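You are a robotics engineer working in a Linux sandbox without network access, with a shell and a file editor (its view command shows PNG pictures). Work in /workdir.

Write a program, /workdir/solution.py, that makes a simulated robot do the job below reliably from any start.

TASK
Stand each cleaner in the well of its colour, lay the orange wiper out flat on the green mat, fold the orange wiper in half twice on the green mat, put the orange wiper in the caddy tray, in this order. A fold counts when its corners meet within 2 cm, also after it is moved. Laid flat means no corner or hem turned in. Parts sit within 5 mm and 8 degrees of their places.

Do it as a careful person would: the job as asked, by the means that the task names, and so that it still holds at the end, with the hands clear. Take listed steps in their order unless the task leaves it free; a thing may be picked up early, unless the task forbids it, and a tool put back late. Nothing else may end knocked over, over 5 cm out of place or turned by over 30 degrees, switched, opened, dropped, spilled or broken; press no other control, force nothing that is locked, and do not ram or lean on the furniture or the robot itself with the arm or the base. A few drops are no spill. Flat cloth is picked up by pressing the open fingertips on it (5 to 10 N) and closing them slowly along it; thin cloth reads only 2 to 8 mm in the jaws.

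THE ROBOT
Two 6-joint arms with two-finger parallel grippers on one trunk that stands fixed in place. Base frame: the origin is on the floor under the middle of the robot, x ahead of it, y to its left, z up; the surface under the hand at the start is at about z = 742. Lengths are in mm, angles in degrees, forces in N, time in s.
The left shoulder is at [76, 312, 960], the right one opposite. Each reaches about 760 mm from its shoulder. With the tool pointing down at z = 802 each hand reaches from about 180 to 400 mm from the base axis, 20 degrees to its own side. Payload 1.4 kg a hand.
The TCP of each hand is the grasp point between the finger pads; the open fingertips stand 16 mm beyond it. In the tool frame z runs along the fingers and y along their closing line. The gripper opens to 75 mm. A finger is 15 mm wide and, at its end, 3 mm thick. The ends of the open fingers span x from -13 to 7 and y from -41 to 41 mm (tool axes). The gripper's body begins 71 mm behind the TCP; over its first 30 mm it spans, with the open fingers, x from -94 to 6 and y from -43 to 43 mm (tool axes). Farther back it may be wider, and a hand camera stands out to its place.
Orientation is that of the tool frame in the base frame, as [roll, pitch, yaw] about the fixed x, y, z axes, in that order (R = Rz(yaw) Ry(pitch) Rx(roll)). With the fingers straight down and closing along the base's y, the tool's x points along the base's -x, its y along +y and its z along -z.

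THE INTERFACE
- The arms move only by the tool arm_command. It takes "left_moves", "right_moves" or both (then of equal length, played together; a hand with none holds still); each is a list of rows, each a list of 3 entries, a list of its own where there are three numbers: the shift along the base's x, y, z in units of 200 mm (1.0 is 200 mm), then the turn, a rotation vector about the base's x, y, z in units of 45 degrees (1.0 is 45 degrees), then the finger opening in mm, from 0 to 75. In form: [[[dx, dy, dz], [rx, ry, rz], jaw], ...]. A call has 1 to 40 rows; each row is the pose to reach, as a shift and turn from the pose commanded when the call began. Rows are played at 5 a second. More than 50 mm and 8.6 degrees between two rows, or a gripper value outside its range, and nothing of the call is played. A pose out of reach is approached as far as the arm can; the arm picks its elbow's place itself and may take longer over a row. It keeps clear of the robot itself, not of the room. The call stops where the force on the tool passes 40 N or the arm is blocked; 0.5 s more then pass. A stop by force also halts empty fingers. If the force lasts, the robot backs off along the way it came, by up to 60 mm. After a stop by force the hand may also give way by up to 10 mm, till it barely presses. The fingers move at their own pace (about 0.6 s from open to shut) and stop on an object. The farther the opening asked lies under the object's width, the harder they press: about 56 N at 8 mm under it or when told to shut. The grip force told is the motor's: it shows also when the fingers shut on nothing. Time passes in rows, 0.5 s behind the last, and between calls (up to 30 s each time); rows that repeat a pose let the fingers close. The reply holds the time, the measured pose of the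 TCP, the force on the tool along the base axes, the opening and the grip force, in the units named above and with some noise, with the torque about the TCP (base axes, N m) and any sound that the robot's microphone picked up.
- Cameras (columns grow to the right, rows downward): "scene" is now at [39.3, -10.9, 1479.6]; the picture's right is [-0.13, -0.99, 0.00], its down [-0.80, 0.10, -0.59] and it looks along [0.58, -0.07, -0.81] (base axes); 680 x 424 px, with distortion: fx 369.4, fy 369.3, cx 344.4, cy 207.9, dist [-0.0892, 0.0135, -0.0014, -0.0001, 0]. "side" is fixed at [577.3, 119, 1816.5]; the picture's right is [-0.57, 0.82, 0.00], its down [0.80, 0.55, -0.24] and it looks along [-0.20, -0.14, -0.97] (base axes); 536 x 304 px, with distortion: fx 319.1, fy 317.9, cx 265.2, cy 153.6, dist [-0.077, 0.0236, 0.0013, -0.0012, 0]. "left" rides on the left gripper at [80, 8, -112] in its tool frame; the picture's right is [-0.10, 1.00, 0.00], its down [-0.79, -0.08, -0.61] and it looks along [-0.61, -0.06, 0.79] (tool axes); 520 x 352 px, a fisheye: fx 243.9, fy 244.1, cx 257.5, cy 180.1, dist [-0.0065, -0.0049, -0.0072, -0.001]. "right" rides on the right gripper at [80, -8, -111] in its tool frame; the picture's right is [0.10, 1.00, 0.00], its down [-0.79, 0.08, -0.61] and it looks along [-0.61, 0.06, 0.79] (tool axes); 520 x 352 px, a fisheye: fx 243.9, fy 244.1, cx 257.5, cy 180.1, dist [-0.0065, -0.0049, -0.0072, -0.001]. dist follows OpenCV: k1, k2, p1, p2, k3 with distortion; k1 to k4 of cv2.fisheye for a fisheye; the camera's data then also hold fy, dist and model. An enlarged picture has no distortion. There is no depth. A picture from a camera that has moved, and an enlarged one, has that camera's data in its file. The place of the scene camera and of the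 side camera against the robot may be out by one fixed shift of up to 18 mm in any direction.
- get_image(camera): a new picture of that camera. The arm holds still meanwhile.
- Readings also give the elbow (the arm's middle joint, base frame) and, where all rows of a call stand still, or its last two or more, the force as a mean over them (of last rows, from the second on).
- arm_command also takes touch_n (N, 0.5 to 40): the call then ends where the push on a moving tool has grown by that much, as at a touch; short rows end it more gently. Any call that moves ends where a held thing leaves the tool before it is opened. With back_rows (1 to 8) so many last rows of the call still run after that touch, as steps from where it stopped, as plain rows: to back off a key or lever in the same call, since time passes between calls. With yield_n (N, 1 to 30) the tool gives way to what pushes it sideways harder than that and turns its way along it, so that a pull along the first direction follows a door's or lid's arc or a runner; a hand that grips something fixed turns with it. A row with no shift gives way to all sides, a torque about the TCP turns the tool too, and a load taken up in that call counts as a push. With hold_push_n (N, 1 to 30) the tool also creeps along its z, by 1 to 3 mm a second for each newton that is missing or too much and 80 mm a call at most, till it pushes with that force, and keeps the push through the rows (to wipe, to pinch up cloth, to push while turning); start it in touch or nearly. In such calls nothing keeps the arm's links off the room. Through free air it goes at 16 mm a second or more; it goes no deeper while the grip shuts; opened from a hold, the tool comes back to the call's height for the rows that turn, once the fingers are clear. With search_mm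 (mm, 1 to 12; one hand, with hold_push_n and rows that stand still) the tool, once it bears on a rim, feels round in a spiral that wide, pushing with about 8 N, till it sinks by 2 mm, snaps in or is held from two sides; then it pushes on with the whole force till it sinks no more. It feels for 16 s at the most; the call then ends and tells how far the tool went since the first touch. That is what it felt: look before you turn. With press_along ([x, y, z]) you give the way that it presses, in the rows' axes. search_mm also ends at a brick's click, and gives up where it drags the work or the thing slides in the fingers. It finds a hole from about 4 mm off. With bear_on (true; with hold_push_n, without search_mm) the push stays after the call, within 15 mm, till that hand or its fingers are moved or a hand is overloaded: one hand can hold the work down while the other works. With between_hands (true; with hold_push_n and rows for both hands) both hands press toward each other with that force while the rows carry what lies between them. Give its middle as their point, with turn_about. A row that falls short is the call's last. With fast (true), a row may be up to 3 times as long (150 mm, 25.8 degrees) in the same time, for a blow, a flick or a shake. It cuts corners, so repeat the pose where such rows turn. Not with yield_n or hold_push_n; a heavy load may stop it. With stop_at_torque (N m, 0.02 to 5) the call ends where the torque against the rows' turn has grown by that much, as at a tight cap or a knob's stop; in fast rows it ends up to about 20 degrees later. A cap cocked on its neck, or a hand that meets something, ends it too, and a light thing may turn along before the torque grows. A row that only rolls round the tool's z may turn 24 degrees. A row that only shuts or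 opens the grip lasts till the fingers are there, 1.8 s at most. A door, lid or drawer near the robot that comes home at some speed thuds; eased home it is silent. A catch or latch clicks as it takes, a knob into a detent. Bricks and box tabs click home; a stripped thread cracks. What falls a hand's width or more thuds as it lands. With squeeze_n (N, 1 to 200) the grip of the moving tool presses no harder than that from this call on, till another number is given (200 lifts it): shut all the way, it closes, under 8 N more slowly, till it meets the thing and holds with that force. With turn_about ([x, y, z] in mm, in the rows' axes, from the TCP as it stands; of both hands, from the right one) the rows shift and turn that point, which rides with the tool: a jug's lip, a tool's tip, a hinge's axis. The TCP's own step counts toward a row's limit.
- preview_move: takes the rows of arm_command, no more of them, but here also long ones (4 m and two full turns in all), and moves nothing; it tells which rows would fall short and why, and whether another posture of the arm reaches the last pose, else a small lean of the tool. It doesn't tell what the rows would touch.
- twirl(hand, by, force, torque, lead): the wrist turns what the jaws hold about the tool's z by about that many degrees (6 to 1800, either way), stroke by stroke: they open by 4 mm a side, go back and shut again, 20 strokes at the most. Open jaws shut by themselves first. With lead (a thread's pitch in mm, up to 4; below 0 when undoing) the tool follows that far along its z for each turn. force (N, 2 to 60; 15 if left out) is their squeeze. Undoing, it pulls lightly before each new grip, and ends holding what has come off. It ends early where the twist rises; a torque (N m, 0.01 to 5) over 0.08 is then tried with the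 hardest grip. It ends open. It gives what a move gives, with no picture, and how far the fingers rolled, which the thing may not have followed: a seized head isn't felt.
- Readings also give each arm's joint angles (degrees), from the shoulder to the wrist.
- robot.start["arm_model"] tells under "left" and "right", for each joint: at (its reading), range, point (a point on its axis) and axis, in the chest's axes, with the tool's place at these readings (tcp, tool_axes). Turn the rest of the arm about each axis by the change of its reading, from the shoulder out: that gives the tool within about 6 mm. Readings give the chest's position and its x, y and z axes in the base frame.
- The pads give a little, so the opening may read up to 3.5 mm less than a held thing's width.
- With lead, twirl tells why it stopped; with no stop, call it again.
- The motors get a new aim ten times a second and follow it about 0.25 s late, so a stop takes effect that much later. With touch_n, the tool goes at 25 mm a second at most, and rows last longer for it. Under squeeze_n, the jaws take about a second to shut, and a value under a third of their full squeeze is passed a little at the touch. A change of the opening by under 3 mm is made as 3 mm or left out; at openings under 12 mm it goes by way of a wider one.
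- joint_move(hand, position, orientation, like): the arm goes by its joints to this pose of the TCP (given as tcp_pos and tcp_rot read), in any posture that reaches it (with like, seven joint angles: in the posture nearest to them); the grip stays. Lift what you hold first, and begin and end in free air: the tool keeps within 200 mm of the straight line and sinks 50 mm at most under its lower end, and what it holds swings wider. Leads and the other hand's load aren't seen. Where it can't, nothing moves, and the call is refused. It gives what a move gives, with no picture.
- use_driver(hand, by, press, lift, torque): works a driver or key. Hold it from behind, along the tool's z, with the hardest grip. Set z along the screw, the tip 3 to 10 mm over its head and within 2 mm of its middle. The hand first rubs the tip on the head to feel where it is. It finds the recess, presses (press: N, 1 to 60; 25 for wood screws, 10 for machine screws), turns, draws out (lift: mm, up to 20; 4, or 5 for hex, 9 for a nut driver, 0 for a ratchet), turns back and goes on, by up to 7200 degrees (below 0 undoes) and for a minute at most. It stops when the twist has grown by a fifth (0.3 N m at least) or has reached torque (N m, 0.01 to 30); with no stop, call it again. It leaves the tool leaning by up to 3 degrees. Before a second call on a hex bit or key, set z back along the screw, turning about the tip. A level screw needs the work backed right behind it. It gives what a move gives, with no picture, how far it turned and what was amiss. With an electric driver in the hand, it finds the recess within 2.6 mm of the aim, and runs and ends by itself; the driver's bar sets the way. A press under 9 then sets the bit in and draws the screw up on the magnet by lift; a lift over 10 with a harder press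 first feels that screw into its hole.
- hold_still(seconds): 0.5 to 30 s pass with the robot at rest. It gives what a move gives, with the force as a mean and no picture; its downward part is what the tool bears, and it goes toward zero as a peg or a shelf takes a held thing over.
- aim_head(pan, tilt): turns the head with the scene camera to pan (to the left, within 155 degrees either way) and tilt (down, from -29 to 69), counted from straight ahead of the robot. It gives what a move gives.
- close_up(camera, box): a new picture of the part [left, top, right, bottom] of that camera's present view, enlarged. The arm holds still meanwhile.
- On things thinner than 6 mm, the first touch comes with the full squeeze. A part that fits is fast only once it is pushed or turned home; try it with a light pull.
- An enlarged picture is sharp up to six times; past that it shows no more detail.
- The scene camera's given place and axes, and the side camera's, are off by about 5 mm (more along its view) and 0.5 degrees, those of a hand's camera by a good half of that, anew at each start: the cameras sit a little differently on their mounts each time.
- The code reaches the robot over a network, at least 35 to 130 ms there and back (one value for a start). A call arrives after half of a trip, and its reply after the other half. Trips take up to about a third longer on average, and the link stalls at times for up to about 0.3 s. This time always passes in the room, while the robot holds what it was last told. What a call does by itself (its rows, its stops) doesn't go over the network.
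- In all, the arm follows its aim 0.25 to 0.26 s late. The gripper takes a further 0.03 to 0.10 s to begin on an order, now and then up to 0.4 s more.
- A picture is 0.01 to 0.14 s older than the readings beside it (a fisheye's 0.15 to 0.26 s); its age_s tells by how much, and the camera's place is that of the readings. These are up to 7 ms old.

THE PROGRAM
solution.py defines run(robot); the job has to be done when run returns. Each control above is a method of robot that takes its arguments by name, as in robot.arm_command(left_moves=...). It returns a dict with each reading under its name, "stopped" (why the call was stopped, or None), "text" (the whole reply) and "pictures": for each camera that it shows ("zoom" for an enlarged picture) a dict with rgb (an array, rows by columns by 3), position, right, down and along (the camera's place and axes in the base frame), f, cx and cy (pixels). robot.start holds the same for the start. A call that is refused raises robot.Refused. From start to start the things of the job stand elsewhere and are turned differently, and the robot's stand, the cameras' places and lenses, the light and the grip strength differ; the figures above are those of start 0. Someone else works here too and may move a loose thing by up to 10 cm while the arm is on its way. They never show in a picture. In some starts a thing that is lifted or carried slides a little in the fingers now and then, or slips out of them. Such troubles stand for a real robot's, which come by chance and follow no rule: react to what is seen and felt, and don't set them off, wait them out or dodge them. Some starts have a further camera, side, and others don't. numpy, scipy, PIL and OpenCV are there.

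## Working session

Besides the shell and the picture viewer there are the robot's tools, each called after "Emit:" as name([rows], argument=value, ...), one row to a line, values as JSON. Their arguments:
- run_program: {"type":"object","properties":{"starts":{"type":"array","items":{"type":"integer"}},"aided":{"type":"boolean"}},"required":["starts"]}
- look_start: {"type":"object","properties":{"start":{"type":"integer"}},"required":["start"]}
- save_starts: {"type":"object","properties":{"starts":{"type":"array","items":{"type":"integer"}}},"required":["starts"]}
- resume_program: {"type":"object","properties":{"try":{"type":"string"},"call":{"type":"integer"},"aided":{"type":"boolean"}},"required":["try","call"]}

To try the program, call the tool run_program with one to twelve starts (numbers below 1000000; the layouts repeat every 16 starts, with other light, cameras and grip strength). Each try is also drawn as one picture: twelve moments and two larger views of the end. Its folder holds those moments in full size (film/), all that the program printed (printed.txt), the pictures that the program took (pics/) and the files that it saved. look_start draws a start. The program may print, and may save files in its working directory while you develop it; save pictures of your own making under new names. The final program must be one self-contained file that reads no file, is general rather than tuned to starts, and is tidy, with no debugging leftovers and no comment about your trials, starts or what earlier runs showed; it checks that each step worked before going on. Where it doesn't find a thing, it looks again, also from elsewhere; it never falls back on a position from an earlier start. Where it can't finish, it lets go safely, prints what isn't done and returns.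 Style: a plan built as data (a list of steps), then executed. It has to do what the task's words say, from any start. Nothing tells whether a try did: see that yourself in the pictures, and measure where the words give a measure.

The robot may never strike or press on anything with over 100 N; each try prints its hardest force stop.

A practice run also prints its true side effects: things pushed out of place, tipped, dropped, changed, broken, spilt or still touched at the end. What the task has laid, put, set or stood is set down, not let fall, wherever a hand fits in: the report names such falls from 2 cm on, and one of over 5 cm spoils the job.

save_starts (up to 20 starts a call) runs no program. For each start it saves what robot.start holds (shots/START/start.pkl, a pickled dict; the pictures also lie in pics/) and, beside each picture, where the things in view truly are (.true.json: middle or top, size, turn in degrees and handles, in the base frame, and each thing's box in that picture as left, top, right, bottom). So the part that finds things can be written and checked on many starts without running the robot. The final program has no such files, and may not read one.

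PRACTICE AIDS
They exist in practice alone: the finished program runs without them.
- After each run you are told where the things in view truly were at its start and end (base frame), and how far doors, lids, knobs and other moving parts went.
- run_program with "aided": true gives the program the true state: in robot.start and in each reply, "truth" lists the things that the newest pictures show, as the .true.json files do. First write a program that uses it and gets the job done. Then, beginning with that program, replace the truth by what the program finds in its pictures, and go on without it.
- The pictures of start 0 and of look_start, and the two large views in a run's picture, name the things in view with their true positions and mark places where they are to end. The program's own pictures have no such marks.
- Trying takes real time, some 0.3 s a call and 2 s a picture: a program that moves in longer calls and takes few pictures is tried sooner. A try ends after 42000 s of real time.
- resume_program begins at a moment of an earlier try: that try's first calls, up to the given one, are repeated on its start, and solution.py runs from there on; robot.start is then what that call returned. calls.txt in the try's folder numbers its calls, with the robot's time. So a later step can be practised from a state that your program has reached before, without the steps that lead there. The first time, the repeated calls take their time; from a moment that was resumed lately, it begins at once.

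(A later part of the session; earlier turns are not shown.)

```bash
cd /workdir && cat src/50_cleaners.py dev/expI.py dev/setup.py dev/devtools.py
```

```text
# ------------------------------------------------------------- the cleaners

# seat is the place of the cleaner's well along the row of wells.
Cleaner = namedtuple("Cleaner", "name colour radius height cap_radius cap_height seat")
CLEANERS = (Cleaner("contact cleaner can", "red", 22.0, 125.0, 20.9, 30.0, 66.5),
            Cleaner("alcohol bottle", "blue", 19.0, 100.0, 11.4, 21.0, 12.5),
            Cleaner("swab tube", "green", 15.0, 90.0, 13.5, 21.5, -34.5),
            Cleaner("grease pen", "yellow", 10.0, 110.0, 9.0, 21.0, -74.5))
RIM_Z, FLOOR_Z = 778.0, 744.0
RING = 2.75  # from a cleaner's side to the middle of the coloured ring round its well

# A cleaner's pose: the middle of its top, and the way from there to its foot.
Rod = namedtuple("Rod", "top axis")
# How to move a cleaner: the poses that grip it where it is and in its well, each with the way that leads out.
Transfer = namedtuple("Transfer", "cleaner hand pick pick_exit place place_exit")


def barrel(rod, radius, depths, count=48):
    """Circles round a rod at these depths below its top."""
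    first, second = np.linalg.svd(rod.axis[None])[2][1:]
    circle = radius * toward(np.arange(count) * 360 / count) @ [first, second]
    return (rod.top + np.multiply.outer(depths, rod.axis)[:, None] + circle).reshape(-1, 3)


def hull(pixels):
    return pixels[cv2.convexHull(np.float32(pixels), returnPoints=False)[:, 0]]


def beyond(polygon, pixels):
    """How far each pixel lies outside a convex polygon."""
    normals = -leftward(unit(np.roll(polygon, -1, axis=0) - polygon))
    return (pixels @ normals.T - (polygon * normals).sum(axis=1)).max(axis=1)


def sight_caps(picture, cleaner, guess, spread, hinges=()):
    """The poses that explain a patch of a cleaner's colour as its cap, each after how well it does, best first.

    The top may lie off the guess by spread along the three axes, and the rod may have turned about the hinges."""
    def moved(x):
        return Rod(guess.top + x[:3] * spread, turn(x[3:] @ np.reshape(hinges, (-1, 3))) @ guess.axis)

    def shape(x):
        return hull(picture.pixels(barrel(moved(x), cleaner.cap_radius, (0, cleaner.cap_height))))

    labels, _ = ndimage.label(mask_of(picture, cleaner.colour))
    found = [(0.0, guess)]
    for label in 1 + np.flatnonzero(np.bincount(labels.ravel())[1:] > 20):
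        patch = np.argwhere(labels == label)[:, ::-1]
        across = np.linalg.svd(picture.rays(patch.mean(axis=0))[None])[2][1:]
        middle = guess.top + guess.axis * cleaner.cap_height / 2
        x = vec(np.linalg.pinv(across * spread) @ across @ (picture.pos - middle), np.zeros(len(hinges)))
        if length(x) > 3 or not 0.35 < len(patch) / max(cv2.contourArea(np.float32(shape(x))), 1) < 2.2:
            continue
        border = outline(labels == label)
        x = robust_fit(lambda x: beyond(shape(x), border) + 0.9, x, (6, 1), lambda x: x, 5 / len(border) ** 0.5)
        shared = np.sum(beyond(shape(x), patch) < 0)
        found.append((shared / (cv2.contourArea(np.float32(shape(x))) + len(patch) - shared), moved(x)))
    return sorted(found, key=lambda item: -item[0])


class Row(namedtuple("Row", "middle yaw")):
    """The caddy's row of wells; yaw is the heading from the tray to the wells."""

    def at(self, ahead, left):
        axis = toward(self.yaw)
        return self.middle + at_height(np.multiply.outer(ahead, axis) + np.multiply.outer(left, leftward(axis)), 0)

    def well(self, cleaner):
        return self.at(0, cleaner.seat)


def sight_wells(picture, guess, reach, hidden=()):
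    """The row of wells within reach of the guess, or None; hidden are cleaners with their poses, in front of it."""
    masks = {cleaner: np.uint8(mask_of(picture, cleaner.colour)) for cleaner in CLEANERS}
    for cleaner, rod in hidden:
        cover = hull(picture.pixels(barrel(rod, cleaner.radius + 1, (0, cleaner.height))))
        cv2.fillConvexPoly(masks[cleaner], np.int32(cover), 0)
    steps = np.arange(-reach - 100, reach + 100.1, 1.5)
    ground = guess.middle + at_height(np.stack(np.meshgrid(steps, steps), axis=-1), 0)
    pixels = picture.pixels(ground)
    around = np.hypot(*np.meshgrid(*[np.arange(-33, 33.1, 1.5)] * 2))
    scores = {}
    for cleaner, mask in masks.items():
        ring, beside = (abs(around - cleaner.radius - RING - off) < 1.6 for off in (0, 5))
        scores[cleaner] = cv2.filter2D(sample(mask, pixels) * picture.inside(pixels), -1,
                                       ring / ring.sum() - beside / beside.sum())
    yaws = guess.yaw + np.arange(-1, 1.01, 0.05) * min(reach / 4, 30)
    votes = np.array([sum(np.roll(score, -np.int32(np.round(cleaner.seat * leftward(toward(yaw)) / 1.5))[::-1], (0, 1))
                          for cleaner, score in scores.items()) for yaw in yaws])
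    k, *cell = np.unravel_index(np.argmax(votes), votes.shape)
    if votes.max() < 0.6:
        return None
    row = Row(ground[tuple(cell)], yaws[k])
    rays = {cleaner: picture.rays(np.argwhere(mask)[:, ::-1]) for cleaner, mask in masks.items() if mask.any()}

    def misses(x):
        moved = Row(row.middle + x[:3], row.yaw + x[3])
        return [length(strike(picture.pos, part, moved.middle[2]) - moved.well(cleaner)[:2]) - cleaner.radius - RING
                for cleaner, part in rays.items()]

    x, whole = np.zeros(4), rays
    for band in (4.5, 3.2):
        rays = whole
        rays = {cleaner: part[abs(miss) < band] for (cleaner, part), miss in zip(whole.items(), misses(x))}
        x = robust_fit(lambda x: vec(*misses(x)), x, (6,), lambda x: x / 8, 8 / sum(map(len, rays.values())) ** 0.5)
    return Row(row.middle + x[:3], row.yaw + x[3])


class Caddy:
    """Finding the cleaners and standing them in their wells."""

    LEANS = np.arange(-20, 70, 6.0)
    DEPTHS = vec(12, 5)  # of the grip, below the cap
    AZIMUTHS = np.arange(-130, 131, 10.0)
    SLANTS = vec(0.8, 0.2)  # of the way in and out: 1 is along the fingers, 0 straight up

    # From the middle of the row of wells: how far ahead and to the left, half the size, and the top.
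    SURROUNDINGS = {"wells": (0, 0, (32, 100), RIM_Z), "front rim": (-229, 0, (3, 100), 768),
                    "left rim": (-131, 98, (100, 3), 768), "right rim": (-131, -98, (100, 3), 768),
                    "test gear": (250, 570, (200, 400), 935), "test chart": (300, 570, (100, 400), 1400)}

    def __init__(self, bench):
        self.bench, self.rig = bench, bench.rig
        self.row, self.rods, self.seated = None, {}, set()

    def seat(self, cleaner):
        return Rod(at_height(self.row.well(cleaner), FLOOR_Z + cleaner.height), -UP)

    @staticmethod
    def post(cleaner, rod):
        return Post(rod.top[:2], cleaner.radius, rod.top[2])

    def locate(self, cleaner, picture):
        """Where a cleaner stands by a picture of the scene, with a closer look if that is news; or None."""
        def lies_at(rod, other):
            return length(strike(picture.pos, rod.top - picture.pos, other.top[2]) - other.top[:2]) < 5

        anywhere = Rod(vec(self.bench.on_mat(200, 250), TABLE_Z + cleaner.height), -UP)
        rods = [rod for match, rod in sight_caps(picture, cleaner, anywhere, vec(130, 170, 0.2)) if match > 0.5]
        if cleaner in self.rods and any(lies_at(rod, self.rods[cleaner]) for rod in rods):
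            return self.rods[cleaner]
        for rod in rods[:4]:
            closer = self.rig.look_at("scene", barrel(rod, 45, (-70, 40)))
            match, rod = sight_caps(closer, cleaner, rod, vec(35, 35, 0.2))[0]
            LOG('  closer', cleaner.colour, 100 * match)
            if match > 0.79:
                return self.seat(cleaner) if lies_at(rod, self.seat(cleaner)) else rod
        return None

    def survey(self, held=None):
        """Look for the caddy and the cleaners with the scene camera; tell which cleaners are not to be seen."""
        bench = self.bench
        area = at_height(bench.on_mat(vec(-60, -60, 450, 450), vec(-120, 560, -120, 560)), 800.0)
        picture = self.rig.look_at("scene", area)
        row = sight_wells(picture, self.row or Row(vec(bench.on_mat(60, 320), RIM_Z), bench.mat_yaw), 120,
                          [(cleaner, self.seat(cleaner)) for cleaner in self.seated])
        if row is None:
            raise Trouble("the caddy is not to be seen")
        self.row = Row(vec(strike(picture.pos, row.middle - picture.pos, RIM_Z), RIM_Z), row.yaw)
        for name, (ahead, left, half, top) in self.SURROUNDINGS.items():
            bench.things[name] = Block(self.row.at(ahead, left)[:2], row.yaw, half, TABLE_Z, top)
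        unseen = []
        for cleaner in (cleaner for cleaner in CLEANERS if cleaner != held):
            rod = self.locate(cleaner, picture)
            LOG('survey', cleaner.colour, rod and rod.top, ERR(bench, cleaner, rod))
            if rod is None:
                unseen.append(cleaner)
                continue
            (self.seated.add if rod.top[2] > TABLE_Z + cleaner.height + 2 else self.seated.discard)(cleaner)
            self.rods[cleaner] = rod
            bench.things[cleaner.name] = self.post(cleaner, rod)
        SHOT(picture, 'survey', marks=[self.row.well(c) for c in CLEANERS] + [r.top for r in self.rods.values()])
        return unseen

    def ways_in(self, hand, cleaner, rod, opening, rise, others):
        """All ways to grip an upright cleaner: poses, exits, a cost, and the gaps to the fixed and the other things."""
        lean, depth, azimuth, slant = np.meshgrid(self.LEANS, self.DEPTHS + cleaner.cap_height, self.AZIMUTHS,
                                                  self.SLANTS, indexing="ij")
        poses = Pose(rod.top - depth[..., None] * UP, tool(azimuth.ravel(), lean.ravel()).reshape(*lean.shape, 3, 3))
        back = slant * np.tan(np.radians(np.clip(lean, 0, 48)))
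        exits = (depth + 40)[..., None] * at_height(-back[..., None] * toward(azimuth), 1.0)
        arm = self.rig.arms[hand]
        room = np.min([arm.room(shifted(poses, shift)) for shift in (0, exits, rise * UP)], axis=0)
        reached = room > 3
        cost = np.where(reached, 2 * np.maximum(12 - room, 0) + 0.2 * abs(lean) + 3 * (depth.max() > depth)
                        + 0.04 * abs(wrap(azimuth - arm.bearing(rod.top))) + (1 - slant), np.inf)
        ways = Pose(poses.pos[reached] + np.multiply.outer((0, 0.45, 1), exits[reached]), poses.rot[reached])
        groups = {"fixed": [TABLE, *self.bench.obstacles([other.name for other in CLEANERS])], **others}
        gaps = {name: np.full(cost.shape, np.inf) for name in groups}
        for name, group in groups.items():
            if reached.any():
                gaps[name][reached] = clearance(ways, gripper_points(opening), group).min(axis=0)
        return poses, exits, cost, gaps

    def choose(self):
        """The transfer with which the safest order of all that are still to be made begins."""
        waiting = [cleaner for cleaner in self.rods if cleaner not in self.seated]
        options = {}
        for cleaner, hand in itertools.product(waiting, HANDS):
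            others = {(other, seated): [self.post(other, self.seat(other) if seated else self.rods[other])]
                      for other in self.rods for seated in (False, True) if other != cleaner}
            options[cleaner, hand] = (
                self.ways_in(hand, cleaner, self.rods[cleaner], 2 * cleaner.radius + 18, 20, others),
                self.ways_in(hand, cleaner, self.seat(cleaner), 2 * cleaner.radius + 8, 50, others))

        @functools.cache
        def best(cleaner, seated):
            found = []
            for hand in HANDS:
                costs = []
                for _, _, cost, gaps in options[cleaner, hand]:
                    gap = np.min([gaps["fixed"]] + [gaps[other, other in seated]
                                                    for other in self.rods if other != cleaner], axis=0)
                    costs.append(cost + 0.25 * np.maximum(18 - gap, 0) ** 2 + 1000 * (gap < 2))
                total = sum(cost.min(axis=(2, 3)) for cost in costs)
                grip = np.unravel_index(np.argmin(total), total.shape)
                ends = []
                for (poses, exits, _, gaps), cost in zip(options[cleaner, hand], costs):
                    k = grip + np.unravel_index(np.argmin(cost[grip]), cost.shape[2:])
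                    ends += [Pose(poses.pos[k], poses.rot[k]), exits[k]]
                found.append((total[grip], Transfer(cleaner, hand, *ends)))
            return min(found, key=lambda item: item[0])

        orders = [[best(cleaner, frozenset(self.seated.union(order[:k]))) for k, cleaner in enumerate(order)]
                  for order in itertools.permutations(waiting)]
        order = min(orders, key=lambda order: sum(min(cost, 3000 - 100 * k) for k, (cost, _) in enumerate(order)))
        LOG('order', *[f"{t.cleaner.colour} {t.hand[0]} c{c:.0f} lean{np.degrees(np.arcsin(-t.pick.rot[2, 0])):.0f} az{heading(-leftward(t.pick.rot[:2, 1])):.0f}/{heading(-leftward(t.place.rot[:2, 1])):.0f} |" for c, t in order])
        if order[0][0] >= 1000:
            raise Trouble(f"no hand has room to move the {order[0][1].cleaner.name}")
        return order[0][1]

    def in_hand(self, hand, cleaner, guess):
        """The pose of a held cleaner in the tool frame, by the hand's camera."""
        pose = self.rig.pose(hand)
        world = Rod(placed(pose, guess.top[None])[0], pose.rot @ guess.axis)
        picture = self.rig.look_at(hand, barrel(world, cleaner.radius + 6, (-6, cleaner.height + 12)))
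        SHOT(picture, 'inhand', lines=[barrel(world, cleaner.cap_radius, (0,)), barrel(world, cleaner.radius, (cleaner.height,))], extra=dict(hand=hand, guess=guess, colour=cleaner.colour, mat=self.bench.mat))
        LOG('  in hand', guess.top, 'w', self.rig.width(hand), ERR(self.bench, cleaner, world))
        return guess

    def pick(self, transfer):
        """Take a cleaner off the table; tell its pose in the tool frame."""
        rig, cleaner, hand = self.rig, transfer.cleaner, transfer.hand
        self.bench.travel({hand: shifted(transfer.pick, transfer.pick_exit)}, {hand: 2 * cleaner.radius + 18})
        rig.wait(0.5)
        picture = rig.look(hand)
        SHOT(picture, 'before', marks=[r.top for r in self.rods.values()])
        for other, known in self.rods.items():
            sightings = [(match, length(unit(rod.top - picture.pos) - unit(known.top - picture.pos)) > 0.07)
                         for match, rod in sight_caps(picture, other, known, vec(40, 40, 3)) if match]
            if sightings and sightings[0][0] > 0.87 and all(elsewhere for _, elsewhere in sightings):
                raise Trouble(f"the {other.name} has been moved")
        known = self.rods[cleaner]
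        picture = rig.look_at(hand, barrel(known, cleaner.cap_radius + 15, (-12, cleaner.cap_height + 12)))
        match, rod = sight_caps(picture, cleaner, known, vec(5, 5, 4))[0]
        shift = rod.top - known.top
        LOG('  before', shift, 100 * match)
        if match < 0.6:
            raise Trouble(f"the {cleaner.name} is not where it was")
        grip = shifted(transfer.pick, shift)
        rig.move({hand: shifted(grip, 0.5 * transfer.pick_exit)}, step=20)
        rig.move({hand: grip}, step=14)
        rig.settle({hand: grip})
        HAND(hand, f'  at grip {tip_of(grip)}')
        rig.stand({hand: np.linspace(rig.width(hand), 2 * cleaner.radius - 10, 6).tolist() + [0, 0]})
        HAND(hand, '  gripped')
        if abs(rig.width(hand) - 2 * cleaner.radius + 1.5) > 4:
            raise Trouble(f"the fingers did not shut on the {cleaner.name}")
        pose = rig.pose(hand)
        upright = unit(-UP @ pose.rot * [1, 0, 1])
        return self.in_hand(hand, cleaner, Rod((rod.top - pose.pos) @ pose.rot * [1, 0, 1], upright)), upright

    def place(self, transfer, held, upright):
        """Carry a cleaner to its well, lower it to the bottom and let go."""
        rig, bench, cleaner, hand = self.rig, self.bench, transfer.cleaner, transfer.hand
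        rig.move({hand: shifted(rig.pose(hand), 15 * UP)}, step=10)
        ready = shifted(transfer.place, (RIM_Z - FLOOR_Z + 18) * UP)
        if transfer.place.rot[2, 0] < -0.7:
            ready = shifted(ready, self.row.at(-50, 0) - self.row.middle)
        load = barrel(held, cleaner.radius, np.linspace(0, cleaner.height, 8), 8)
        rig.move({hand: bench.route(hand, ready, [load], [cleaner.name])}, step=30)
        rig.wait(0.5)
        now = self.in_hand(hand, cleaner, held)
        held = Rod(now.top, turn(np.degrees(np.cross(held.axis, now.axis))) @ upright)
        pose = rig.pose(hand)
        hidden = [(other, self.seat(other)) for other in self.seated]
        hidden.append((cleaner, Rod(placed(pose, held.top[None])[0], pose.rot @ held.axis)))
        picture = rig.look_at(hand, self.row.at(vec(-35, -35, 35, 35), cleaner.seat + vec(-70, 70, -70, 70)))
        row = sight_wells(picture, self.row, 15, hidden)
        SHOT(picture, 'rings', lines=[barrel(Rod(row.well(c), UP), c.radius + RING, (0,)) for c in CLEANERS] + [barrel(hidden[-1][1], cleaner.radius, (cleaner.height,))] if row else [], extra=dict(hand=hand, guess=self.row, hidden=hidden, row=row))
        if row is None:
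            raise Trouble("the wells are not where they were")
        LOG('  rings', row.middle - self.row.middle, row.yaw - self.row.yaw)
        foot = held.top + held.axis * cleaner.height
        rot = turn(np.degrees(np.cross(transfer.place.rot @ held.axis, -UP))) @ transfer.place.rot

        def above(height):
            return Pose(row.well(cleaner) + height * UP - rot @ foot, rot)

        def offset():
            return placed(rig.pose(hand), foot[None])[0] - row.well(cleaner)

        rig.move({hand: above(14)}, step=15)
        for height in (9, 6, 4, 3, 3, 3):
            LOG('   foot', offset(), np.degrees(np.cross(-UP, rig.pose(hand).rot @ held.axis)))
            if height < 5 and length(offset()[:2]) < 0.5:
                break
            rig.move({hand: above(height)}, step=4)
        LOG('   FOOT', offset(), np.degrees(np.cross(-UP, rig.pose(hand).rot @ held.axis)))
        SHOT(rig.look_at(hand, barrel(Rod(row.well(cleaner), UP), cleaner.radius + 10, (0, 20))), 'foot', lines=[barrel(Rod(row.well(cleaner), UP), cleaner.radius + 1, (0,)), barrel(Rod(row.well(cleaner) + offset(), UP), cleaner.radius, (0,))])
        down = dict(hold_push_n=5, press_along=[0, 0, -1])
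        for search in ({}, {}, {"search_mm": 4}, {}, {"search_mm": 7}, {}):
            if search and offset()[2] < -6:
                continue
            before = offset()[2]
            rig.stand({hand: [0] * 8}, **down, **search)
            LOG('   push', search, offset(), np.degrees(np.cross(-UP, rig.pose(hand).rot @ held.axis)), rig.state[hand + '_ft_force'])
            if offset()[2] < FLOOR_Z - RIM_Z + 4:
                break
        SHOT(rig.look(hand), 'in')
        self.in_hand(hand, cleaner, held)
        if offset()[2] > FLOOR_Z - RIM_Z + 14:
            raise Trouble(f"the {cleaner.name} does not go into its well")
        rig.stand({hand: [2 * cleaner.radius + 8] * 2})
        rig.move({hand: shifted(rig.pose(hand), transfer.place_exit)}, step=20)
        bench.things[cleaner.name] = self.post(cleaner, self.seat(cleaner))
        self.seated.add(cleaner)

def run2(robot):
    rig = Rig(robot); bench = Bench(rig); caddy = Caddy(bench)
    bench.park(*HANDS); bench.find_mat(); LOG('mat', bench.mat, bench.mat_yaw, rig.scene_error.pos, TRUTH('green mat')['top'])
    LOG('unseen', caddy.survey(), 'row', caddy.row.middle - vec(bench.mat, 0), caddy.row.yaw)
    for h in HANDS: bench.true_arm(h)
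    for attempt in range(7):
        LOG('unseen', [c.colour for c in caddy.survey()], 'seated', [c.colour for c in caddy.seated])
        if len(caddy.seated) == 4: break
        t = caddy.choose()
        try:
            caddy.place(t, *caddy.pick(t))
        except Trouble as e:
            LOG('TROUBLE', e); HAND(t.hand); SHOT(rig.look('scene'), 'trouble'); SHOT(rig.look(t.hand), 'trouble')
            if rig.jaw[t.hand] == 0 and rig.width(t.hand) > 10 or 'force' in str(e): return
        bench.park(t.hand)

def setup(robot):
    rig = Rig(robot); bench = Bench(rig); w = Wiper(bench)
    if 'green mat' not in _DEV.get('truth', {}):
        for t in robot.start.get('truth', []): _DEV.setdefault('truth', {})[t['name']] = t
    bench.park(*HANDS); bench.find_mat(); LOG('mat', bench.mat, bench.mat_yaw, rig.scene_error.pos, TRUTH('green mat')['top'])
    d = bench.mat - TRUTH('green mat')['top'][:2]
    bench.things.update(caddy=Block(bench.on_mat(-35, 325), 0, (131, 100), 740, 778), pen=Post(bench.on_mat(65, 250), 10, 854), shirt=Post(bench.on_mat(14, -521), 125, 820))
    for n in ('contact cleaner can', 'alcohol bottle', 'swab tube', 'grease pen'):
        t = TRUTH(n)
        if t: bench.things[n] = Post(vec(t['centre'][:2]) + d, t['size'][0] / 2, t['foot_top_z'][1])
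    for h in HANDS: bench.true_arm(h)
    _pickle.dump(dict(errors={h: rig.arms[h].errors for h in HANDS}, scene=tuple(rig.scene_error), mat=bench.mat, yaw=bench.mat_yaw, things={k: (type(v).__name__, tuple(v)) for k, v in bench.things.items()}, truth=_DEV['truth']), open('state.pkl', 'wb'))
    return rig, bench, w

def restore(robot, folder):
    rig = Rig(robot); bench = Bench(rig); w = Wiper(bench); s = _pickle.load(open(folder + '/state.pkl', 'rb'))
    for h in HANDS: rig.arms[h].errors = s['errors'][h]
    rig.scene_error = Pose(*s['scene']); bench.mat, bench.mat_yaw = s['mat'], s['yaw']; _DEV['truth'] = s['truth']; _DEV['rig'] = rig
    bench.things = {k: globals()[n](*v) for k, (n, v) in s['things'].items()}
    return rig, bench, w

def run(robot):
    try: run2(robot)
    except Trouble as e:
        LOG('TROUBLE', e)
        for h in HANDS: HAND(h, 'end')
    except Exception:
        import traceback; LOG('CRASH', traceback.format_exc()); print('CRASH')


# ================================================================ DEV ONLY
import pickle as _pickle, time as _time, os as _os
from PIL import Image as _Image
np.set_printoptions(precision=1, suppress=True, linewidth=200)
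_DEV = dict(n=0, rig=None, t0=_time.time(), pics=0)
def LOG(*a):
    rig = _DEV['rig']
    with open('dev.log', 'a') as f:
        print(f"[{_DEV['n']} t{rig.state['t']:.0f}]" if rig else '', *[round(float(x), 1) if isinstance(x, (float, np.floating)) else x for x in a], file=f)
def TRUTH(name):
    return _DEV.setdefault('truth', {}).get(name)
def CLOTH(tag=''):
    t = TRUTH('orange wiper')
    if t: LOG(tag, 'CLOTH', np.array(t['own_corners']).astype(int).tolist(), 'top', t['top_z'], 'open', str(t['lies_open']))
    return t
def HAND(h, tag=''):
    rig = _DEV['rig']; s = rig.state
    LOG(tag, h, 'tip', rig.tip(h), 'az', heading(-leftward(rig.pose(h).rot[:2, 1])), 'lean', np.degrees(np.arcsin(-rig.pose(h).rot[2, 0])), 'F', s[h + '_ft_force'], 'w', s[h + '_width'], s[h + '_gripper_force'])
def SHOT(pic, tag, marks=(), lines=(), extra=None):
    _os.makedirs('my', exist_ok=True); _DEV['pics'] += 1
    name = f"my/{_DEV['pics']:03d}_{tag}"
    im = np.ascontiguousarray(pic.rgb.copy())
    for l in lines:
        cv2.polylines(im, [np.int32(pic.pixels(l).round())], False, (0, 255, 255), 1)
    for m in marks:
        cv2.drawMarker(im, tuple(int(v) for v in pic.pixels(np.asarray(m, float)).round()), (0, 0, 255), cv2.MARKER_CROSS, 9, 1)
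    _Image.fromarray(im).save(name + '.jpg', quality=88)
    rig = _DEV['rig']
    _pickle.dump(dict(pic={k: v for k, v in pic.__dict__.items() if k != 'rgb'}, png=cv2.imencode('.png', pic.rgb)[1], truth=dict(_DEV.get('truth', {})), n=_DEV['n'],
                      poses={h: tuple(rig.pose(h)) for h in HANDS}, widths={h: rig.width(h) for h in HANDS}, extra=_plain(extra)), open(name + '.pkl', 'wb'))
def SEEN(w, picture, tag, border):
    t = TRUTH('orange wiper'); m = TRUTH('green mat')
    d = vec(w.bench.mat - m['top'][:2], 0) if m else 0
    SHOT(picture, tag, marks=[vec(c) + d for c in t['own_corners']] if t else [], extra=dict(border=border, mat=w.bench.mat, yaw=w.bench.mat_yaw))
    if t: LOG(tag, 'corners', (np.array(t['own_corners']) + d).round().astype(int).tolist(), 'top', t['top_z'], 'open', str(t['lies_open']), 'area', str(round(cv2.contourArea(np.float32(border)) / 9e4, 2)))
def _plain(x):
    if isinstance(x, dict): return {k: _plain(v) for k, v in x.items()}
    if isinstance(x, (list, tuple)): return [_plain(v) for v in x]
    if isinstance(x, Picture): return _plain(x.__dict__)
    return x
def KEEP(name, data): _pickle.dump(_plain(data), open(name + '.pkl', 'wb'))
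START = int(_os.getcwd().split('start')[-1].split('_')[0]) if 'start' in _os.getcwd() else 0
_call = Rig.call
def _devcall(self, control, **k):
    _DEV['rig'] = self
    for t in self.state.get('truth', []): _DEV.setdefault('truth', {})[t['name']] = t
    r = _call(self, control, **k); _DEV['n'] += 1
    for t in r.get('truth', []): _DEV.setdefault('truth', {})[t['name']] = t
    if r.get('stopped'): LOG('  stop:', r['stopped'][:150])
    known = ('t:', 'left_', 'right_', 'left joints allow', 'right joints allow', 'chest', 'head pan', 'taken', 'stopped')
    odd = [l for l in r['text'].split('\n') if l and not l.startswith(known) and 'it has an f' not in l]
    if odd: LOG('  text:', ' | '.join(odd)[:300])
    return r
Rig.call = _devcall
def MARK(spots):
    import glob
    f = sorted(glob.glob('my/*.pkl'))[-1]; d = _pickle.load(open(f, 'rb')); d['extra']['spots'] = [np.array(s) for s in spots]; _pickle.dump(d, open(f, 'wb'))
def ERR(bench, cleaner, rod):
    t = TRUTH(cleaner.name); m = TRUTH('green mat')
    if not (t and m and rod): return ''
    return f"err {rod.top + rod.axis * cleaner.height / 2 - t['centre'] - vec(bench.mat - m['top'][:2], 0)} tilt {t['tilt']}"
```

```bash
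cd /workdir && ls runs/ | tail -30 && for s in 0 1 2; do echo == $s; cut -c1-230 runs/016_start$s/dev.log; done
```

```text
013_start2
013_start3
013_start4
013_start5
013_start6
013_start7
013_start8
013_start9
014_start0
014_start1
014_start11
014_start3
015_start0
015_start1
015_start10
015_start11
015_start14
015_start3
016_start0
016_start1
016_start10
016_start11
016_start12
016_start14
016_start15
016_start2
016_start3
016_start5
016_start8
016_start9
== 0
[3 t4] mat [ 407.7 -147.4] -0.5 [-0.  -0.  -7.4] [410.0, -145.0, 742.0]
[5 t4]   closer red 97.8
[5 t4] survey red [615.1 209.2 865. ] err [ 2.4 -1.5  0.5] tilt 0
[6 t4]   closer blue 98.0
[6 t4] survey blue [652.1  79.2 840. ] err [ 2.3 -2.4  0. ] tilt 0
[7 t4]   closer green 96.3
[7 t4] survey green [548.  136.4 830. ] err [ 2.3 -1.2  0. ] tilt 0
[8 t4]   closer yellow 97.8
[8 t4] survey yellow [537.6 188.9 850. ] err [ 1.8 -0.8  0. ] tilt 0
[8 t4] unseen [] row [ 66.6 326.8 778. ] -0.5
[20 t19] left 6 errors [-1.2  0.4 -1.7 -0.7 -0.6 -0.5 -0.4  0.9  0.4 -0.3  2.3 -1.6 -2.2 -0.6 -1.6 -0.3  0.1] 0.9
[34 t38] right 6 errors [ 0.1 -0.4 -0.5 -0.8 -1.3  0.2 -1.6  0.6 -0.5  0.3  0.5 -0.2 -1.2  0.4 -0.3  0.3 -0.8] 0.5
[36 t43] survey red [615.1 209.2 865. ] err [ 2.4 -1.5  0.5] tilt 0
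[36 t43] survey blue [652.1  79.2 840. ] err [ 2.3 -2.4  0. ] tilt 0
[36 t43] survey green [548.  136.4 830. ] err [ 2.3 -1.2  0. ] tilt 0
[36 t43] survey yellow [537.6 188.9 850. ] err [ 1.8 -0.8  0. ] tilt 0
[36 t43] unseen [] seated []
[36 t43] order green l c20 lean16 az-60/-20 | blue l c22 lean40 az-20/-80 | red l c15 lean28 az-10/-80 | yellow l c7 lean10 az-10/-90 |
[40 t52]   before [-0.5  3.   0.5] 96.4
[42 t55]   at grip [549.5 136.1 790.5] left tip [549.  136.1 791.7] az -60.3 lean 16.2 F [-1.2, 0.8, 0.5] w 47.9 0.1
[43 t58]   gripped left tip [548.  135.6 788.3] az -60.4 lean 16.1 F [3.4, -0.4, 0.9] w 28.4 55.0
[44 t58]   in hand [ -8.2   0.  -27.5] w 28.4 err [-1.5  0.1  0.5] tilt 0
[48 t64]   in hand [ -8.2   0.  -27.5] w 28.4 err [-0.8  1.8  0.7] tilt 0
[49 t64]   rings [-0.8  1.9  1. ] 0.1
[50 t65]    foot [-0.6 -1.2 13.8] [-0.   0.1  0. ]
[51 t66]    foot [ 0.5 -0.5 10. ] [-0.   0.1  0. ]
[52 t67]    foot [-1.7  1.6  5. ] [-0.   0.2  0. ]
[53 t68]    foot [1.  0.4 4.6] [ 0.2 -0.1  0. ]
[54 t68]    foot [-0.9  0.1  1.6] [ 0.3 -0.   0. ]
[55 t69]    foot [ 1.1 -0.1  3.6] [-0.1 -0.1  0. ]
[56 t70]    FOOT [-0.6 -0.2  2.6] [ 0.  -0.1  0. ]
[58 t72]    push {} [-0.3  0.5 -0.5] [ 0.  -0.1  0. ] [0.7, -1.4, 6.9]
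[59 t74]    push {} [-0.3  0.6 -0.9] [ 0.  -0.1  0. ] [1.3, 1.0, 9.4]
[60 t91]   text: the left tool went since the first touch: [0.5, -0.6, 0.1]
[60 t91]    push {'search_mm': 4} [ 0.6 -0.  -0.7] [-0.9 -0.1  0. ] [-1.7, 0.2, 7.8]
[61 t94]    push {} [ 0.7  0.2 -0.5] [-0.9 -0.2  0. ] [-0.9, -0.7, 6.0]
[62 t110]   stop: stopped in row 8 (left hand): it sank and bears again, or is held from two sides; the commanded pose is now the measured one
[62 t110]   text: the left tool went since the first touch: [-10.1, 4.3, -32.8]
[62 t110]    push {'search_mm': 7} [ -8.4   3.4 -32.5] [-1.3 -1.3  0. ] [-0.6, 0.3, 2.7]
[64 t110]   in hand [ -8.2   0.  -27.5] w 28.4 err [-1.8  2.6  1.5] tilt 2
[68 t115] survey red [615.1 209.2 865. ] err [ 2.4 -1.5  0.5] tilt 0
[68 t115] survey blue [652.1  79.2 840. ] err [ 2.3 -2.4  0. ] tilt 0
[69 t115]   closer green 98.3
[69 t115] survey green [470.  148.6 834. ] err [ 3.3  0.9 -1. ] tilt 0
[69 t115] survey yellow [537.6 188.9 850. ] err [ 1.8 -0.8  0. ] tilt 0
[69 t115] unseen [] seated ['green']
[69 t115] order blue l c19 lean40 az-20/-80 | red l c15 lean28 az-10/-80 | yellow l c7 lean10 az-10/-90 |
[73 t124]   before [-4.1  3.9 -0.1] 98.7
[78 t130]   at grip [656.4  80.1 796.2] left tip [656.9  79.2 796.7] az -20.0 lean 40.0 F [2.4, -1.0, 0.4] w 55.4 0.2
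[79 t133]   gripped left tip [655.3  80.2 793.6] az -20.0 lean 39.7 F [0.3, 0.1, 0.4] w 35.3 53.9
[80 t133]   in hand [-23.5   0.  -26.6] w 35.3 err [-2.8 -1.7 -0.1] tilt 0
[84 t140]   in hand [-23.5   0.  -26.6] w 35.3 err [1.7 3.7 0.6] tilt 1
[85 t140]   rings [-1.2  1.3  0.2] 0.4
[86 t142]    foot [-0.2  0.6 13.4] [-0.1  0.1  0. ]
[87 t143]    foot [1.3 0.1 9.9] [-0.1 -0.3  0. ]
[88 t144]    foot [-0.2  0.1  6.1] [ 0.4 -0.1  0. ]
[88 t144]    FOOT [-0.2  0.1  6.1] [ 0.4 -0.1  0. ]
[90 t146]    push {} [ -0.8   0.5 -16.4] [ 0.5 -0.1  0. ] [-0.3, 0.1, 0.5]
[91 t148]    push {} [ -0.8   0.1 -32.9] [ 0.3  0.1 -0. ] [0.3, 1.7, 6.5]
[93 t148]   in hand [-23.5   0.  -26.6] w 35.3 err [0.7 2.  0.3] tilt 0
[97 t156] survey red [615.1 209.2 865. ] err [ 2.4 -1.5  0.5] tilt 0
[98 t156]   closer blue 97.7
[98 t156] survey blue [470.2 195.5 844. ] err [ 2.5  0.9 -1. ] tilt 0
[98 t156] survey green [470.  148.6 834. ] err [ 3.3  0.9 -1. ] tilt 0
[98 t156] survey yellow [537.6 188.9 850. ] err [ 1.8 -0.8  0. ] tilt 0
[98 t156] unseen [] seated ['blue', 'green']
[98 t156] order red l c15 lean28 az-10/-80 | yellow l c7 lean10 az-10/-90 |
[102 t163]   before [ 1.2  2.2 -1. ] 99.0
[104 t166]   at grip [622.8 210.2 809.7] left tip [623.  209.9 810.6] az -9.9 lean 28.0 F [-4.9, 0.0, 0.3] w 62.3 0.1
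[105 t169]   gripped left tip [622.5 209.6 809. ] az -10.1 lean 27.9 F [-4.4, 1.2, -0.3] w 42.8 55.2
[106 t169]   in hand [-20.1   0.  -37.6] w 42.8 err [ 3.5 -3.9 -1.5] tilt 0
[110 t177]   in hand [-20.1   0.  -37.6] w 42.8 err [ 3.5 -2.2 -0.2] tilt 1
[111 t177] TROUBLE the wells are not where they were
[111 t177]  left tip [474.4 242.3 871.3] az -80.4 lean 28.7 F [-2.6, -0.1, -2.0] w 42.8 56.1
== 1
[3 t4] mat [ 369.8 -244. ] 0.2 [0.  0.  3.5] [360.0, -245.0, 742.0]
[5 t4]   closer red 98.7
[5 t4] survey red [628.1 -43.1 865. ] err [-0.7  0.9  0.5] tilt 0
[6 t4]   closer blue 98.1
[6 t4] survey blue [642.4  83.7 840. ] err [-1.4  0.7  0. ] tilt 0
[7 t4]   closer green 96.3
[7 t4] survey green [ 636.3 -134.1  830. ] err [-0.5 -0.   0. ] tilt 0
[8 t4]   closer yellow 99.0
[8 t4] survey yellow [494.2 129.1 850. ] err [-1.6  0.2  0. ] tilt 0
[8 t4] unseen [] row [ 62.6 327.1 778. ] 0.1
[20 t19] left 6 errors [-0.2  0.2 -0.2  0.3 -0.6  0.6  3.1  0.4  0.4  0.  -0.1 -0.9  0.2 -0.3  1.5  0.8 -0.5] 1.6
[34 t38] right 6 errors [ 0.2  0.3  0.5  0.3  0.2 -1.6  2.7 -0.5  0.3  0.2  0.   0.4 -1.4  0.4  0.8  0.7 -0.7] 0.9
[36 t42] survey red [628.1 -43.1 865. ] err [-0.7  0.9  0.5] tilt 0
[36 t42] survey blue [642.4  83.7 840. ] err [-1.4  0.7  0. ] tilt 0
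[36 t42] survey green [ 636.3 -134.1  830. ] err [-0.5 -0.   0. ] tilt 0
[36 t42] survey yellow [494.2 129.1 850. ] err [-1.6  0.2  0. ] tilt 0
[36 t42] unseen [] seated []
[36 t42] order blue l c15 lean34 az-40/-30 | red r c22 lean34 az30/80 | green r c26 lean28 az20/90 | yellow l c4 lean4 az-20/-80 |
[40 t53]   before [-1.8  0.3  3.2] 98.7
[43 t57]   at grip [646.6  78.9 798.6] left tip [647.   78.4 798.2] az -40.2 lean 34.1 F [3.1, -2.6, 1.0] w 56.0 0.0
[44 t60]   gripped left tip [646.   79.3 797.1] az -39.9 lean 33.8 F [-5.1, 1.9, 0.2] w 35.3 53.5
[45 t60]   in hand [-19.7  -0.  -28.3] w 35.3 err [-4.2 -2.1  3.2] tilt 0
[49 t66]   in hand [-19.7  -0.  -28.3] w 35.3 err [-4.6 -1.   7.5] tilt 0
[50 t66]   rings [ 0.1 -2.1  3.3] -0.4
[51 t67]    foot [-0.2  0.8 13.4] [ 0.2 -0.1  0. ]
[52 t68]    foot [0.3 0.5 9.3] [ 0.1 -0.1  0. ]
[53 t68]    foot [0.6 0.3 5.8] [-0.1 -0.1  0. ]
[54 t69]    foot [ 0.4 -0.4  4.4] [-0.1  0.   0. ]
[55 t70]    foot [ 0.9 -0.2  4.3] [-0.1 -0.1  0. ]
[56 t71]    foot [ 2.  -1.9  4. ] [-0.3 -0.5  0. ]
[57 t72]    FOOT [ 2.4 -1.6  3.9] [-0.3 -0.5  0. ]
[59 t74]    push {} [ 3.  -1.5  3.9] [-0.2 -0.5  0. ] [-1.3, 0.0, 6.0]
[60 t76]    push {} [ 3.1 -1.4  3.7] [-0.2 -0.5  0. ] [-0.8, 0.2, 6.0]
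[61 t93]   text: the left tool went since the first touch: [1.0, -3.3, -0.1]
[61 t93]    push {'search_mm': 4} [ 4.4 -5.5  3.3] [-0.6 -1.3  0. ] [-1.0, 1.6, 8.4]
[62 t95]    push {} [ 4.6 -5.5  3.6] [-0.6 -1.3  0. ] [-0.2, 1.7, 5.0]
[63 t112]   text: the left tool went since the first touch: [-5.9, -4.3, 0.2]
[63 t112]    push {'search_mm': 7} [ 0.9 -9.6  3.9] [-1.8 -2.9  0. ] [3.1, -1.8, 3.2]
[64 t114]    push {} [ 0.7 -9.8  2.9] [-1.9 -2.8  0. ] [-0.9, 0.1, 8.9]
[66 t114]   in hand [-19.7  -0.  -28.3] w 35.3 err [-4.9  1.4  6.1] tilt 3
[66 t114] TROUBLE the alcohol bottle does not go into its well
[66 t114]  left tip [436.8  81.9 838.4] az -29.9 lean 37.2 F [-0.9, 0.1, 8.9] w 35.3 52.9
== 2
[3 t4] mat [ 421.4 -238.7] 0.1 [0.  0.  5.3] [410.0, -245.0, 742.0]
[5 t4]   closer red 98.2
[5 t4] survey red [631.1  78.3 865. ] err [-1.3  1.   0.5] tilt 0
[6 t4]   closer blue 99.6
[6 t4] survey blue [ 673.2 -179.8  840. ] err [-0.2 -0.1  0. ] tilt 0
[7 t4]   closer green 98.3
[7 t4] survey green [620.4 -14.7 830. ] err [-1.   0.1  0. ] tilt 0
[8 t4]   closer yellow 99.2
[8 t4] survey yellow [550.3 114.9 850. ] err [-1.   0.6  0. ] tilt 0
[8 t4] unseen [] row [ 62.8 327.1 778. ] 0.1
[20 t19] left 6 errors [-1.7 -0.6 -0.8 -1.9  1.6 -1.1  0.6  0.5  0.5 -0.3  1.  -1.3 -0.1 -0.3 -0.4 -0.5  0.4] 1.1
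[34 t40] right 6 errors [ 1.3 -0.1  0.1  0.  -1.5 -0.8  2.3  2.  -0.5  0.8  0.4  0.4 -0.7 -0.2  2.3  0.9 -1.9] 1.4
[36 t44] survey red [631.1  78.3 865. ] err [-1.3  1.   0.5] tilt 0
[36 t44] survey blue [ 673.2 -179.8  840. ] err [-0.2 -0.1  0. ] tilt 0
[36 t44] survey green [620.4 -14.7 830. ] err [-1.   0.1  0. ] tilt 0
[36 t44] survey yellow [550.3 114.9 850. ] err [-1.   0.6  0. ] tilt 0
[36 t44] unseen [] seated []
[36 t44] order red l c14 lean34 az-20/-20 | green r c27 lean34 az30/40 | blue r c17 lean34 az10/90 | yellow l c10 lean16 az-20/-90 |
[40 t53]   before [0.8 0.7 3.2] 98.9
[42 t57]   at grip [639.2  76.4 814.6] left tip [640.4  76.1 814.9] az -19.7 lean 33.9 F [-5.3, 2.2, 0.4] w 61.9 0.0
[43 t60]   gripped left tip [641.8  75.1 814.9] az -19.7 lean 34.4 F [-3.2, 1.2, 0.2] w 42.9 53.0
[44 t60]   in hand [-21.3   0.  -36. ] w 42.9 err [-0.7  0.4  2.7] tilt 0
[48 t66]   in hand [-21.3   0.  -36. ] w 42.9 err [-1.   1.3  3.1] tilt 1
[49 t66]   rings [1.9 1.2 4.2] 0.5
[50 t67]    foot [-0.5 -1.3 14.1] [ 0.   0.1 -0. ]
[51 t68]    foot [-0.1  0.3  8.7] [ 0.   0.1 -0. ]
[52 t69]    foot [0.6 0.2 6.7] [ 0.   0.1 -0. ]
[53 t70]    foot [0.7 0.5 3.5] [ 0.  -0.3  0. ]
[54 t71]    foot [ 0.4 -0.   3.6] [ 0.1 -0.3  0. ]
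[54 t71]    FOOT [ 0.4 -0.   3.6] [ 0.1 -0.3  0. ]
[56 t73]    push {} [  0.1  -0.8 -18. ] [ 0.  -0.2  0. ] [-0.6, -0.2, -0.1]
[57 t76]    push {} [  2.9  -1.6 -35. ] [-0.1 -0.9  0. ] [-3.3, -0.2, 9.0]
[59 t76]   in hand [-21.3   0.  -36. ] w 42.9 err [0.1 0.3 1.6] tilt 0
[64 t82]   closer red 99.0
[64 t82] survey red [486.2 154.6 869. ] err [-1.2  0.3 -0.5] tilt 0
[64 t82] survey blue [ 673.2 -179.8  840. ] err [-0.2 -0.1  0. ] tilt 0
[64 t82] survey green [620.4 -14.7 830. ] err [-1.   0.1  0. ] tilt 0
[64 t82] survey yellow [550.3 114.9 850. ] err [-1.   0.6  0. ] tilt 0
[64 t82] unseen [] seated ['red']
[64 t82] order green r c27 lean34 az30/40 | blue r c17 lean34 az10/90 | yellow l c10 lean16 az-20/-90 |
[68 t90]   before [-4.7  0.7  0.3] 98.7
[70 t93]   at grip [622.4 -10.  792.2] right tip [622.5  -9.  792.8] az 30.2 lean 34.4 F [-6.4, -2.5, 1.5] w 48.1 0.1
[71 t95]   gripped right tip [623.8  -8.5 793.1] az 30.0 lean 34.5 F [4.7, 1.8, 2.3] w 28.7 52.4
[72 t95]   in hand [-12.9  -0.  -22.2] w 28.7 err [-7.1  1.4  0.3] tilt 1
[76 t101]   in hand [-12.9  -0.  -22.2] w 28.7 err [-5.1 -1.1 -0.2] tilt 1
[77 t101]   rings [-1.7  0.6 -1.3] -0.3
[78 t102]    foot [ 0.1 -0.5 15.1] [-0.2  0.2  0. ]
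[79 t103]    foot [0.4 0.5 9.4] [ 0.2 -0.   0. ]
[80 t104]    foot [-0.3 -0.2  5.9] [-0.1  0.1  0. ]
[80 t104]    FOOT [-0.3 -0.2  5.9] [-0.1  0.1  0. ]
[82 t106]    push {} [2.6 2.1 0.5] [ 0.5 -0.7  0. ] [0.3, 0.7, 5.7]
[83 t108]    push {} [2.9 2.4 0.3] [ 0.6 -0.7  0. ] [-1.5, -1.7, 5.8]
[84 t125]   text: the right tool went since the first touch: [-1.9, -0.3, -0.2]
[84 t125]    push {'search_mm': 4} [ 3.4  0.9 -0.3] [ 1.  -1.8  0. ] [-4.7, -3.3, 6.5]
[85 t128]    push {} [3.8 0.6 0.1] [ 1.  -1.7  0. ] [-4.6, -2.3, 6.2]
[86 t144]   text: the right tool went since the first touch: [-12.9, -4.9, -8.4]
[86 t144]    push {'search_mm': 7} [-10.1  -2.1  -7.1] [ 0.3 -2.9  0. ] [-2.0, -1.8, 1.3]
[87 t147]    push {} [-12.9  -3.1 -31.5] [ 0.1 -2.2  0. ] [0.7, 0.2, 4.7]
[89 t147]   in hand [-12.9  -0.  -22.2] w 28.9 err [-8.4  0.6 -0.9] tilt 2
[93 t154] survey red [486.2 154.6 869. ] err [ 1.8  2.3 -0.5] tilt 0
[93 t154] survey blue [ 673.2 -179.8  840. ] err [-0.2 -0.1  0. ] tilt 0
[94 t154]   closer green 98.6
[94 t154] survey green [478.5  51.5 834. ] err [ 0.1  1.2 -1. ] tilt 0
[94 t154] survey yellow [550.3 114.9 850. ] err [-1.   0.6  0. ] tilt 0
[94 t154] unseen [] seated ['red', 'green']
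[94 t154] order blue r c19 lean34 az10/90 | yellow l c10 lean16 az-20/-90 |
[98 t161]   before [-7.2  2.2  0.7] 98.7
[103 t167]   at grip [ 673.7 -176.3  796.1] right tip [ 673.7 -176.9  795.8] az 10.0 lean 34.1 F [-0.5, -0.6, -1.1] w 55.9 0.0
[104 t169]   gripped right tip [ 673.9 -177.1  799.6] az 10.1 lean 34.0 F [-0.3, 0.1, -1.1] w 35.3 51.6
[105 t169]   in hand [-16.5   0.  -24.5] w 35.3 err [-8.3  3.2 -2.3] tilt 0
[109 t179]   in hand [-16.5   0.  -24.5] w 35.3 err [-2.9 -1.9 -3.1] tilt 1
[110 t179] TROUBLE the wells are not where they were
[110 t179]  right tip [480.5 104.2 854.7] az 89.7 lean 34.2 F [-5.2, -3.2, -1.0] w 35.3 51.2
```

```bash
cd /workdir && cat mont.py; ls runs/016_start*/my/*foot.jpg | wc -l; python mont.py v/m.png 4 0.9 $(ls runs/016_start{0,1,2,3,5}/my/*foot.jpg | head -12); ls runs/016_start{0,1,2,3,5}/my/*foot.jpg | head -12
```

```text
import sys
from PIL import Image, ImageDraw
def mont(files,out,cols=2,scale=1.0):
    ims=[Image.open(f).convert('RGB') for f in files]
    ims=[i.resize((int(i.width*scale),int(i.height*scale)),Image.LANCZOS) if scale!=1 else i for i in ims]
    w=max(i.width for i in ims);h=max(i.height for i in ims)
    rows=(len(ims)+cols-1)//cols
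    M=Image.new('RGB',(w*cols,h*rows))
    for k,i in enumerate(ims):
        M.paste(i,((k%cols)*w,(k//cols)*h))
        d=ImageDraw.Draw(M); n=files[k].split('/'); lab=(n[1][:18]+' ' if len(n)>2 else '')+n[-1]
        d.rectangle([(k%cols)*w,(k//cols)*h,(k%cols)*w+6*len(lab)+4,(k//cols)*h+12],fill=(0,0,0))
        d.text(((k%cols)*w+2,(k//cols)*h),lab,fill=(255,255,0))
    M.save(out)
if __name__=='__main__':
    mont(sys.argv[4:],sys.argv[1],int(sys.argv[2]),float(sys.argv[3]))
26
runs/016_start0/my/007_foot.jpg
runs/016_start0/my/015_foot.jpg
runs/016_start1/my/007_foot.jpg
runs/016_start2/my/007_foot.jpg
runs/016_start2/my/015_foot.jpg
runs/016_start3/my/007_foot.jpg
runs/016_start5/my/007_foot.jpg
runs/016_start5/my/015_foot.jpg
runs/016_start5/my/023_foot.jpg
```

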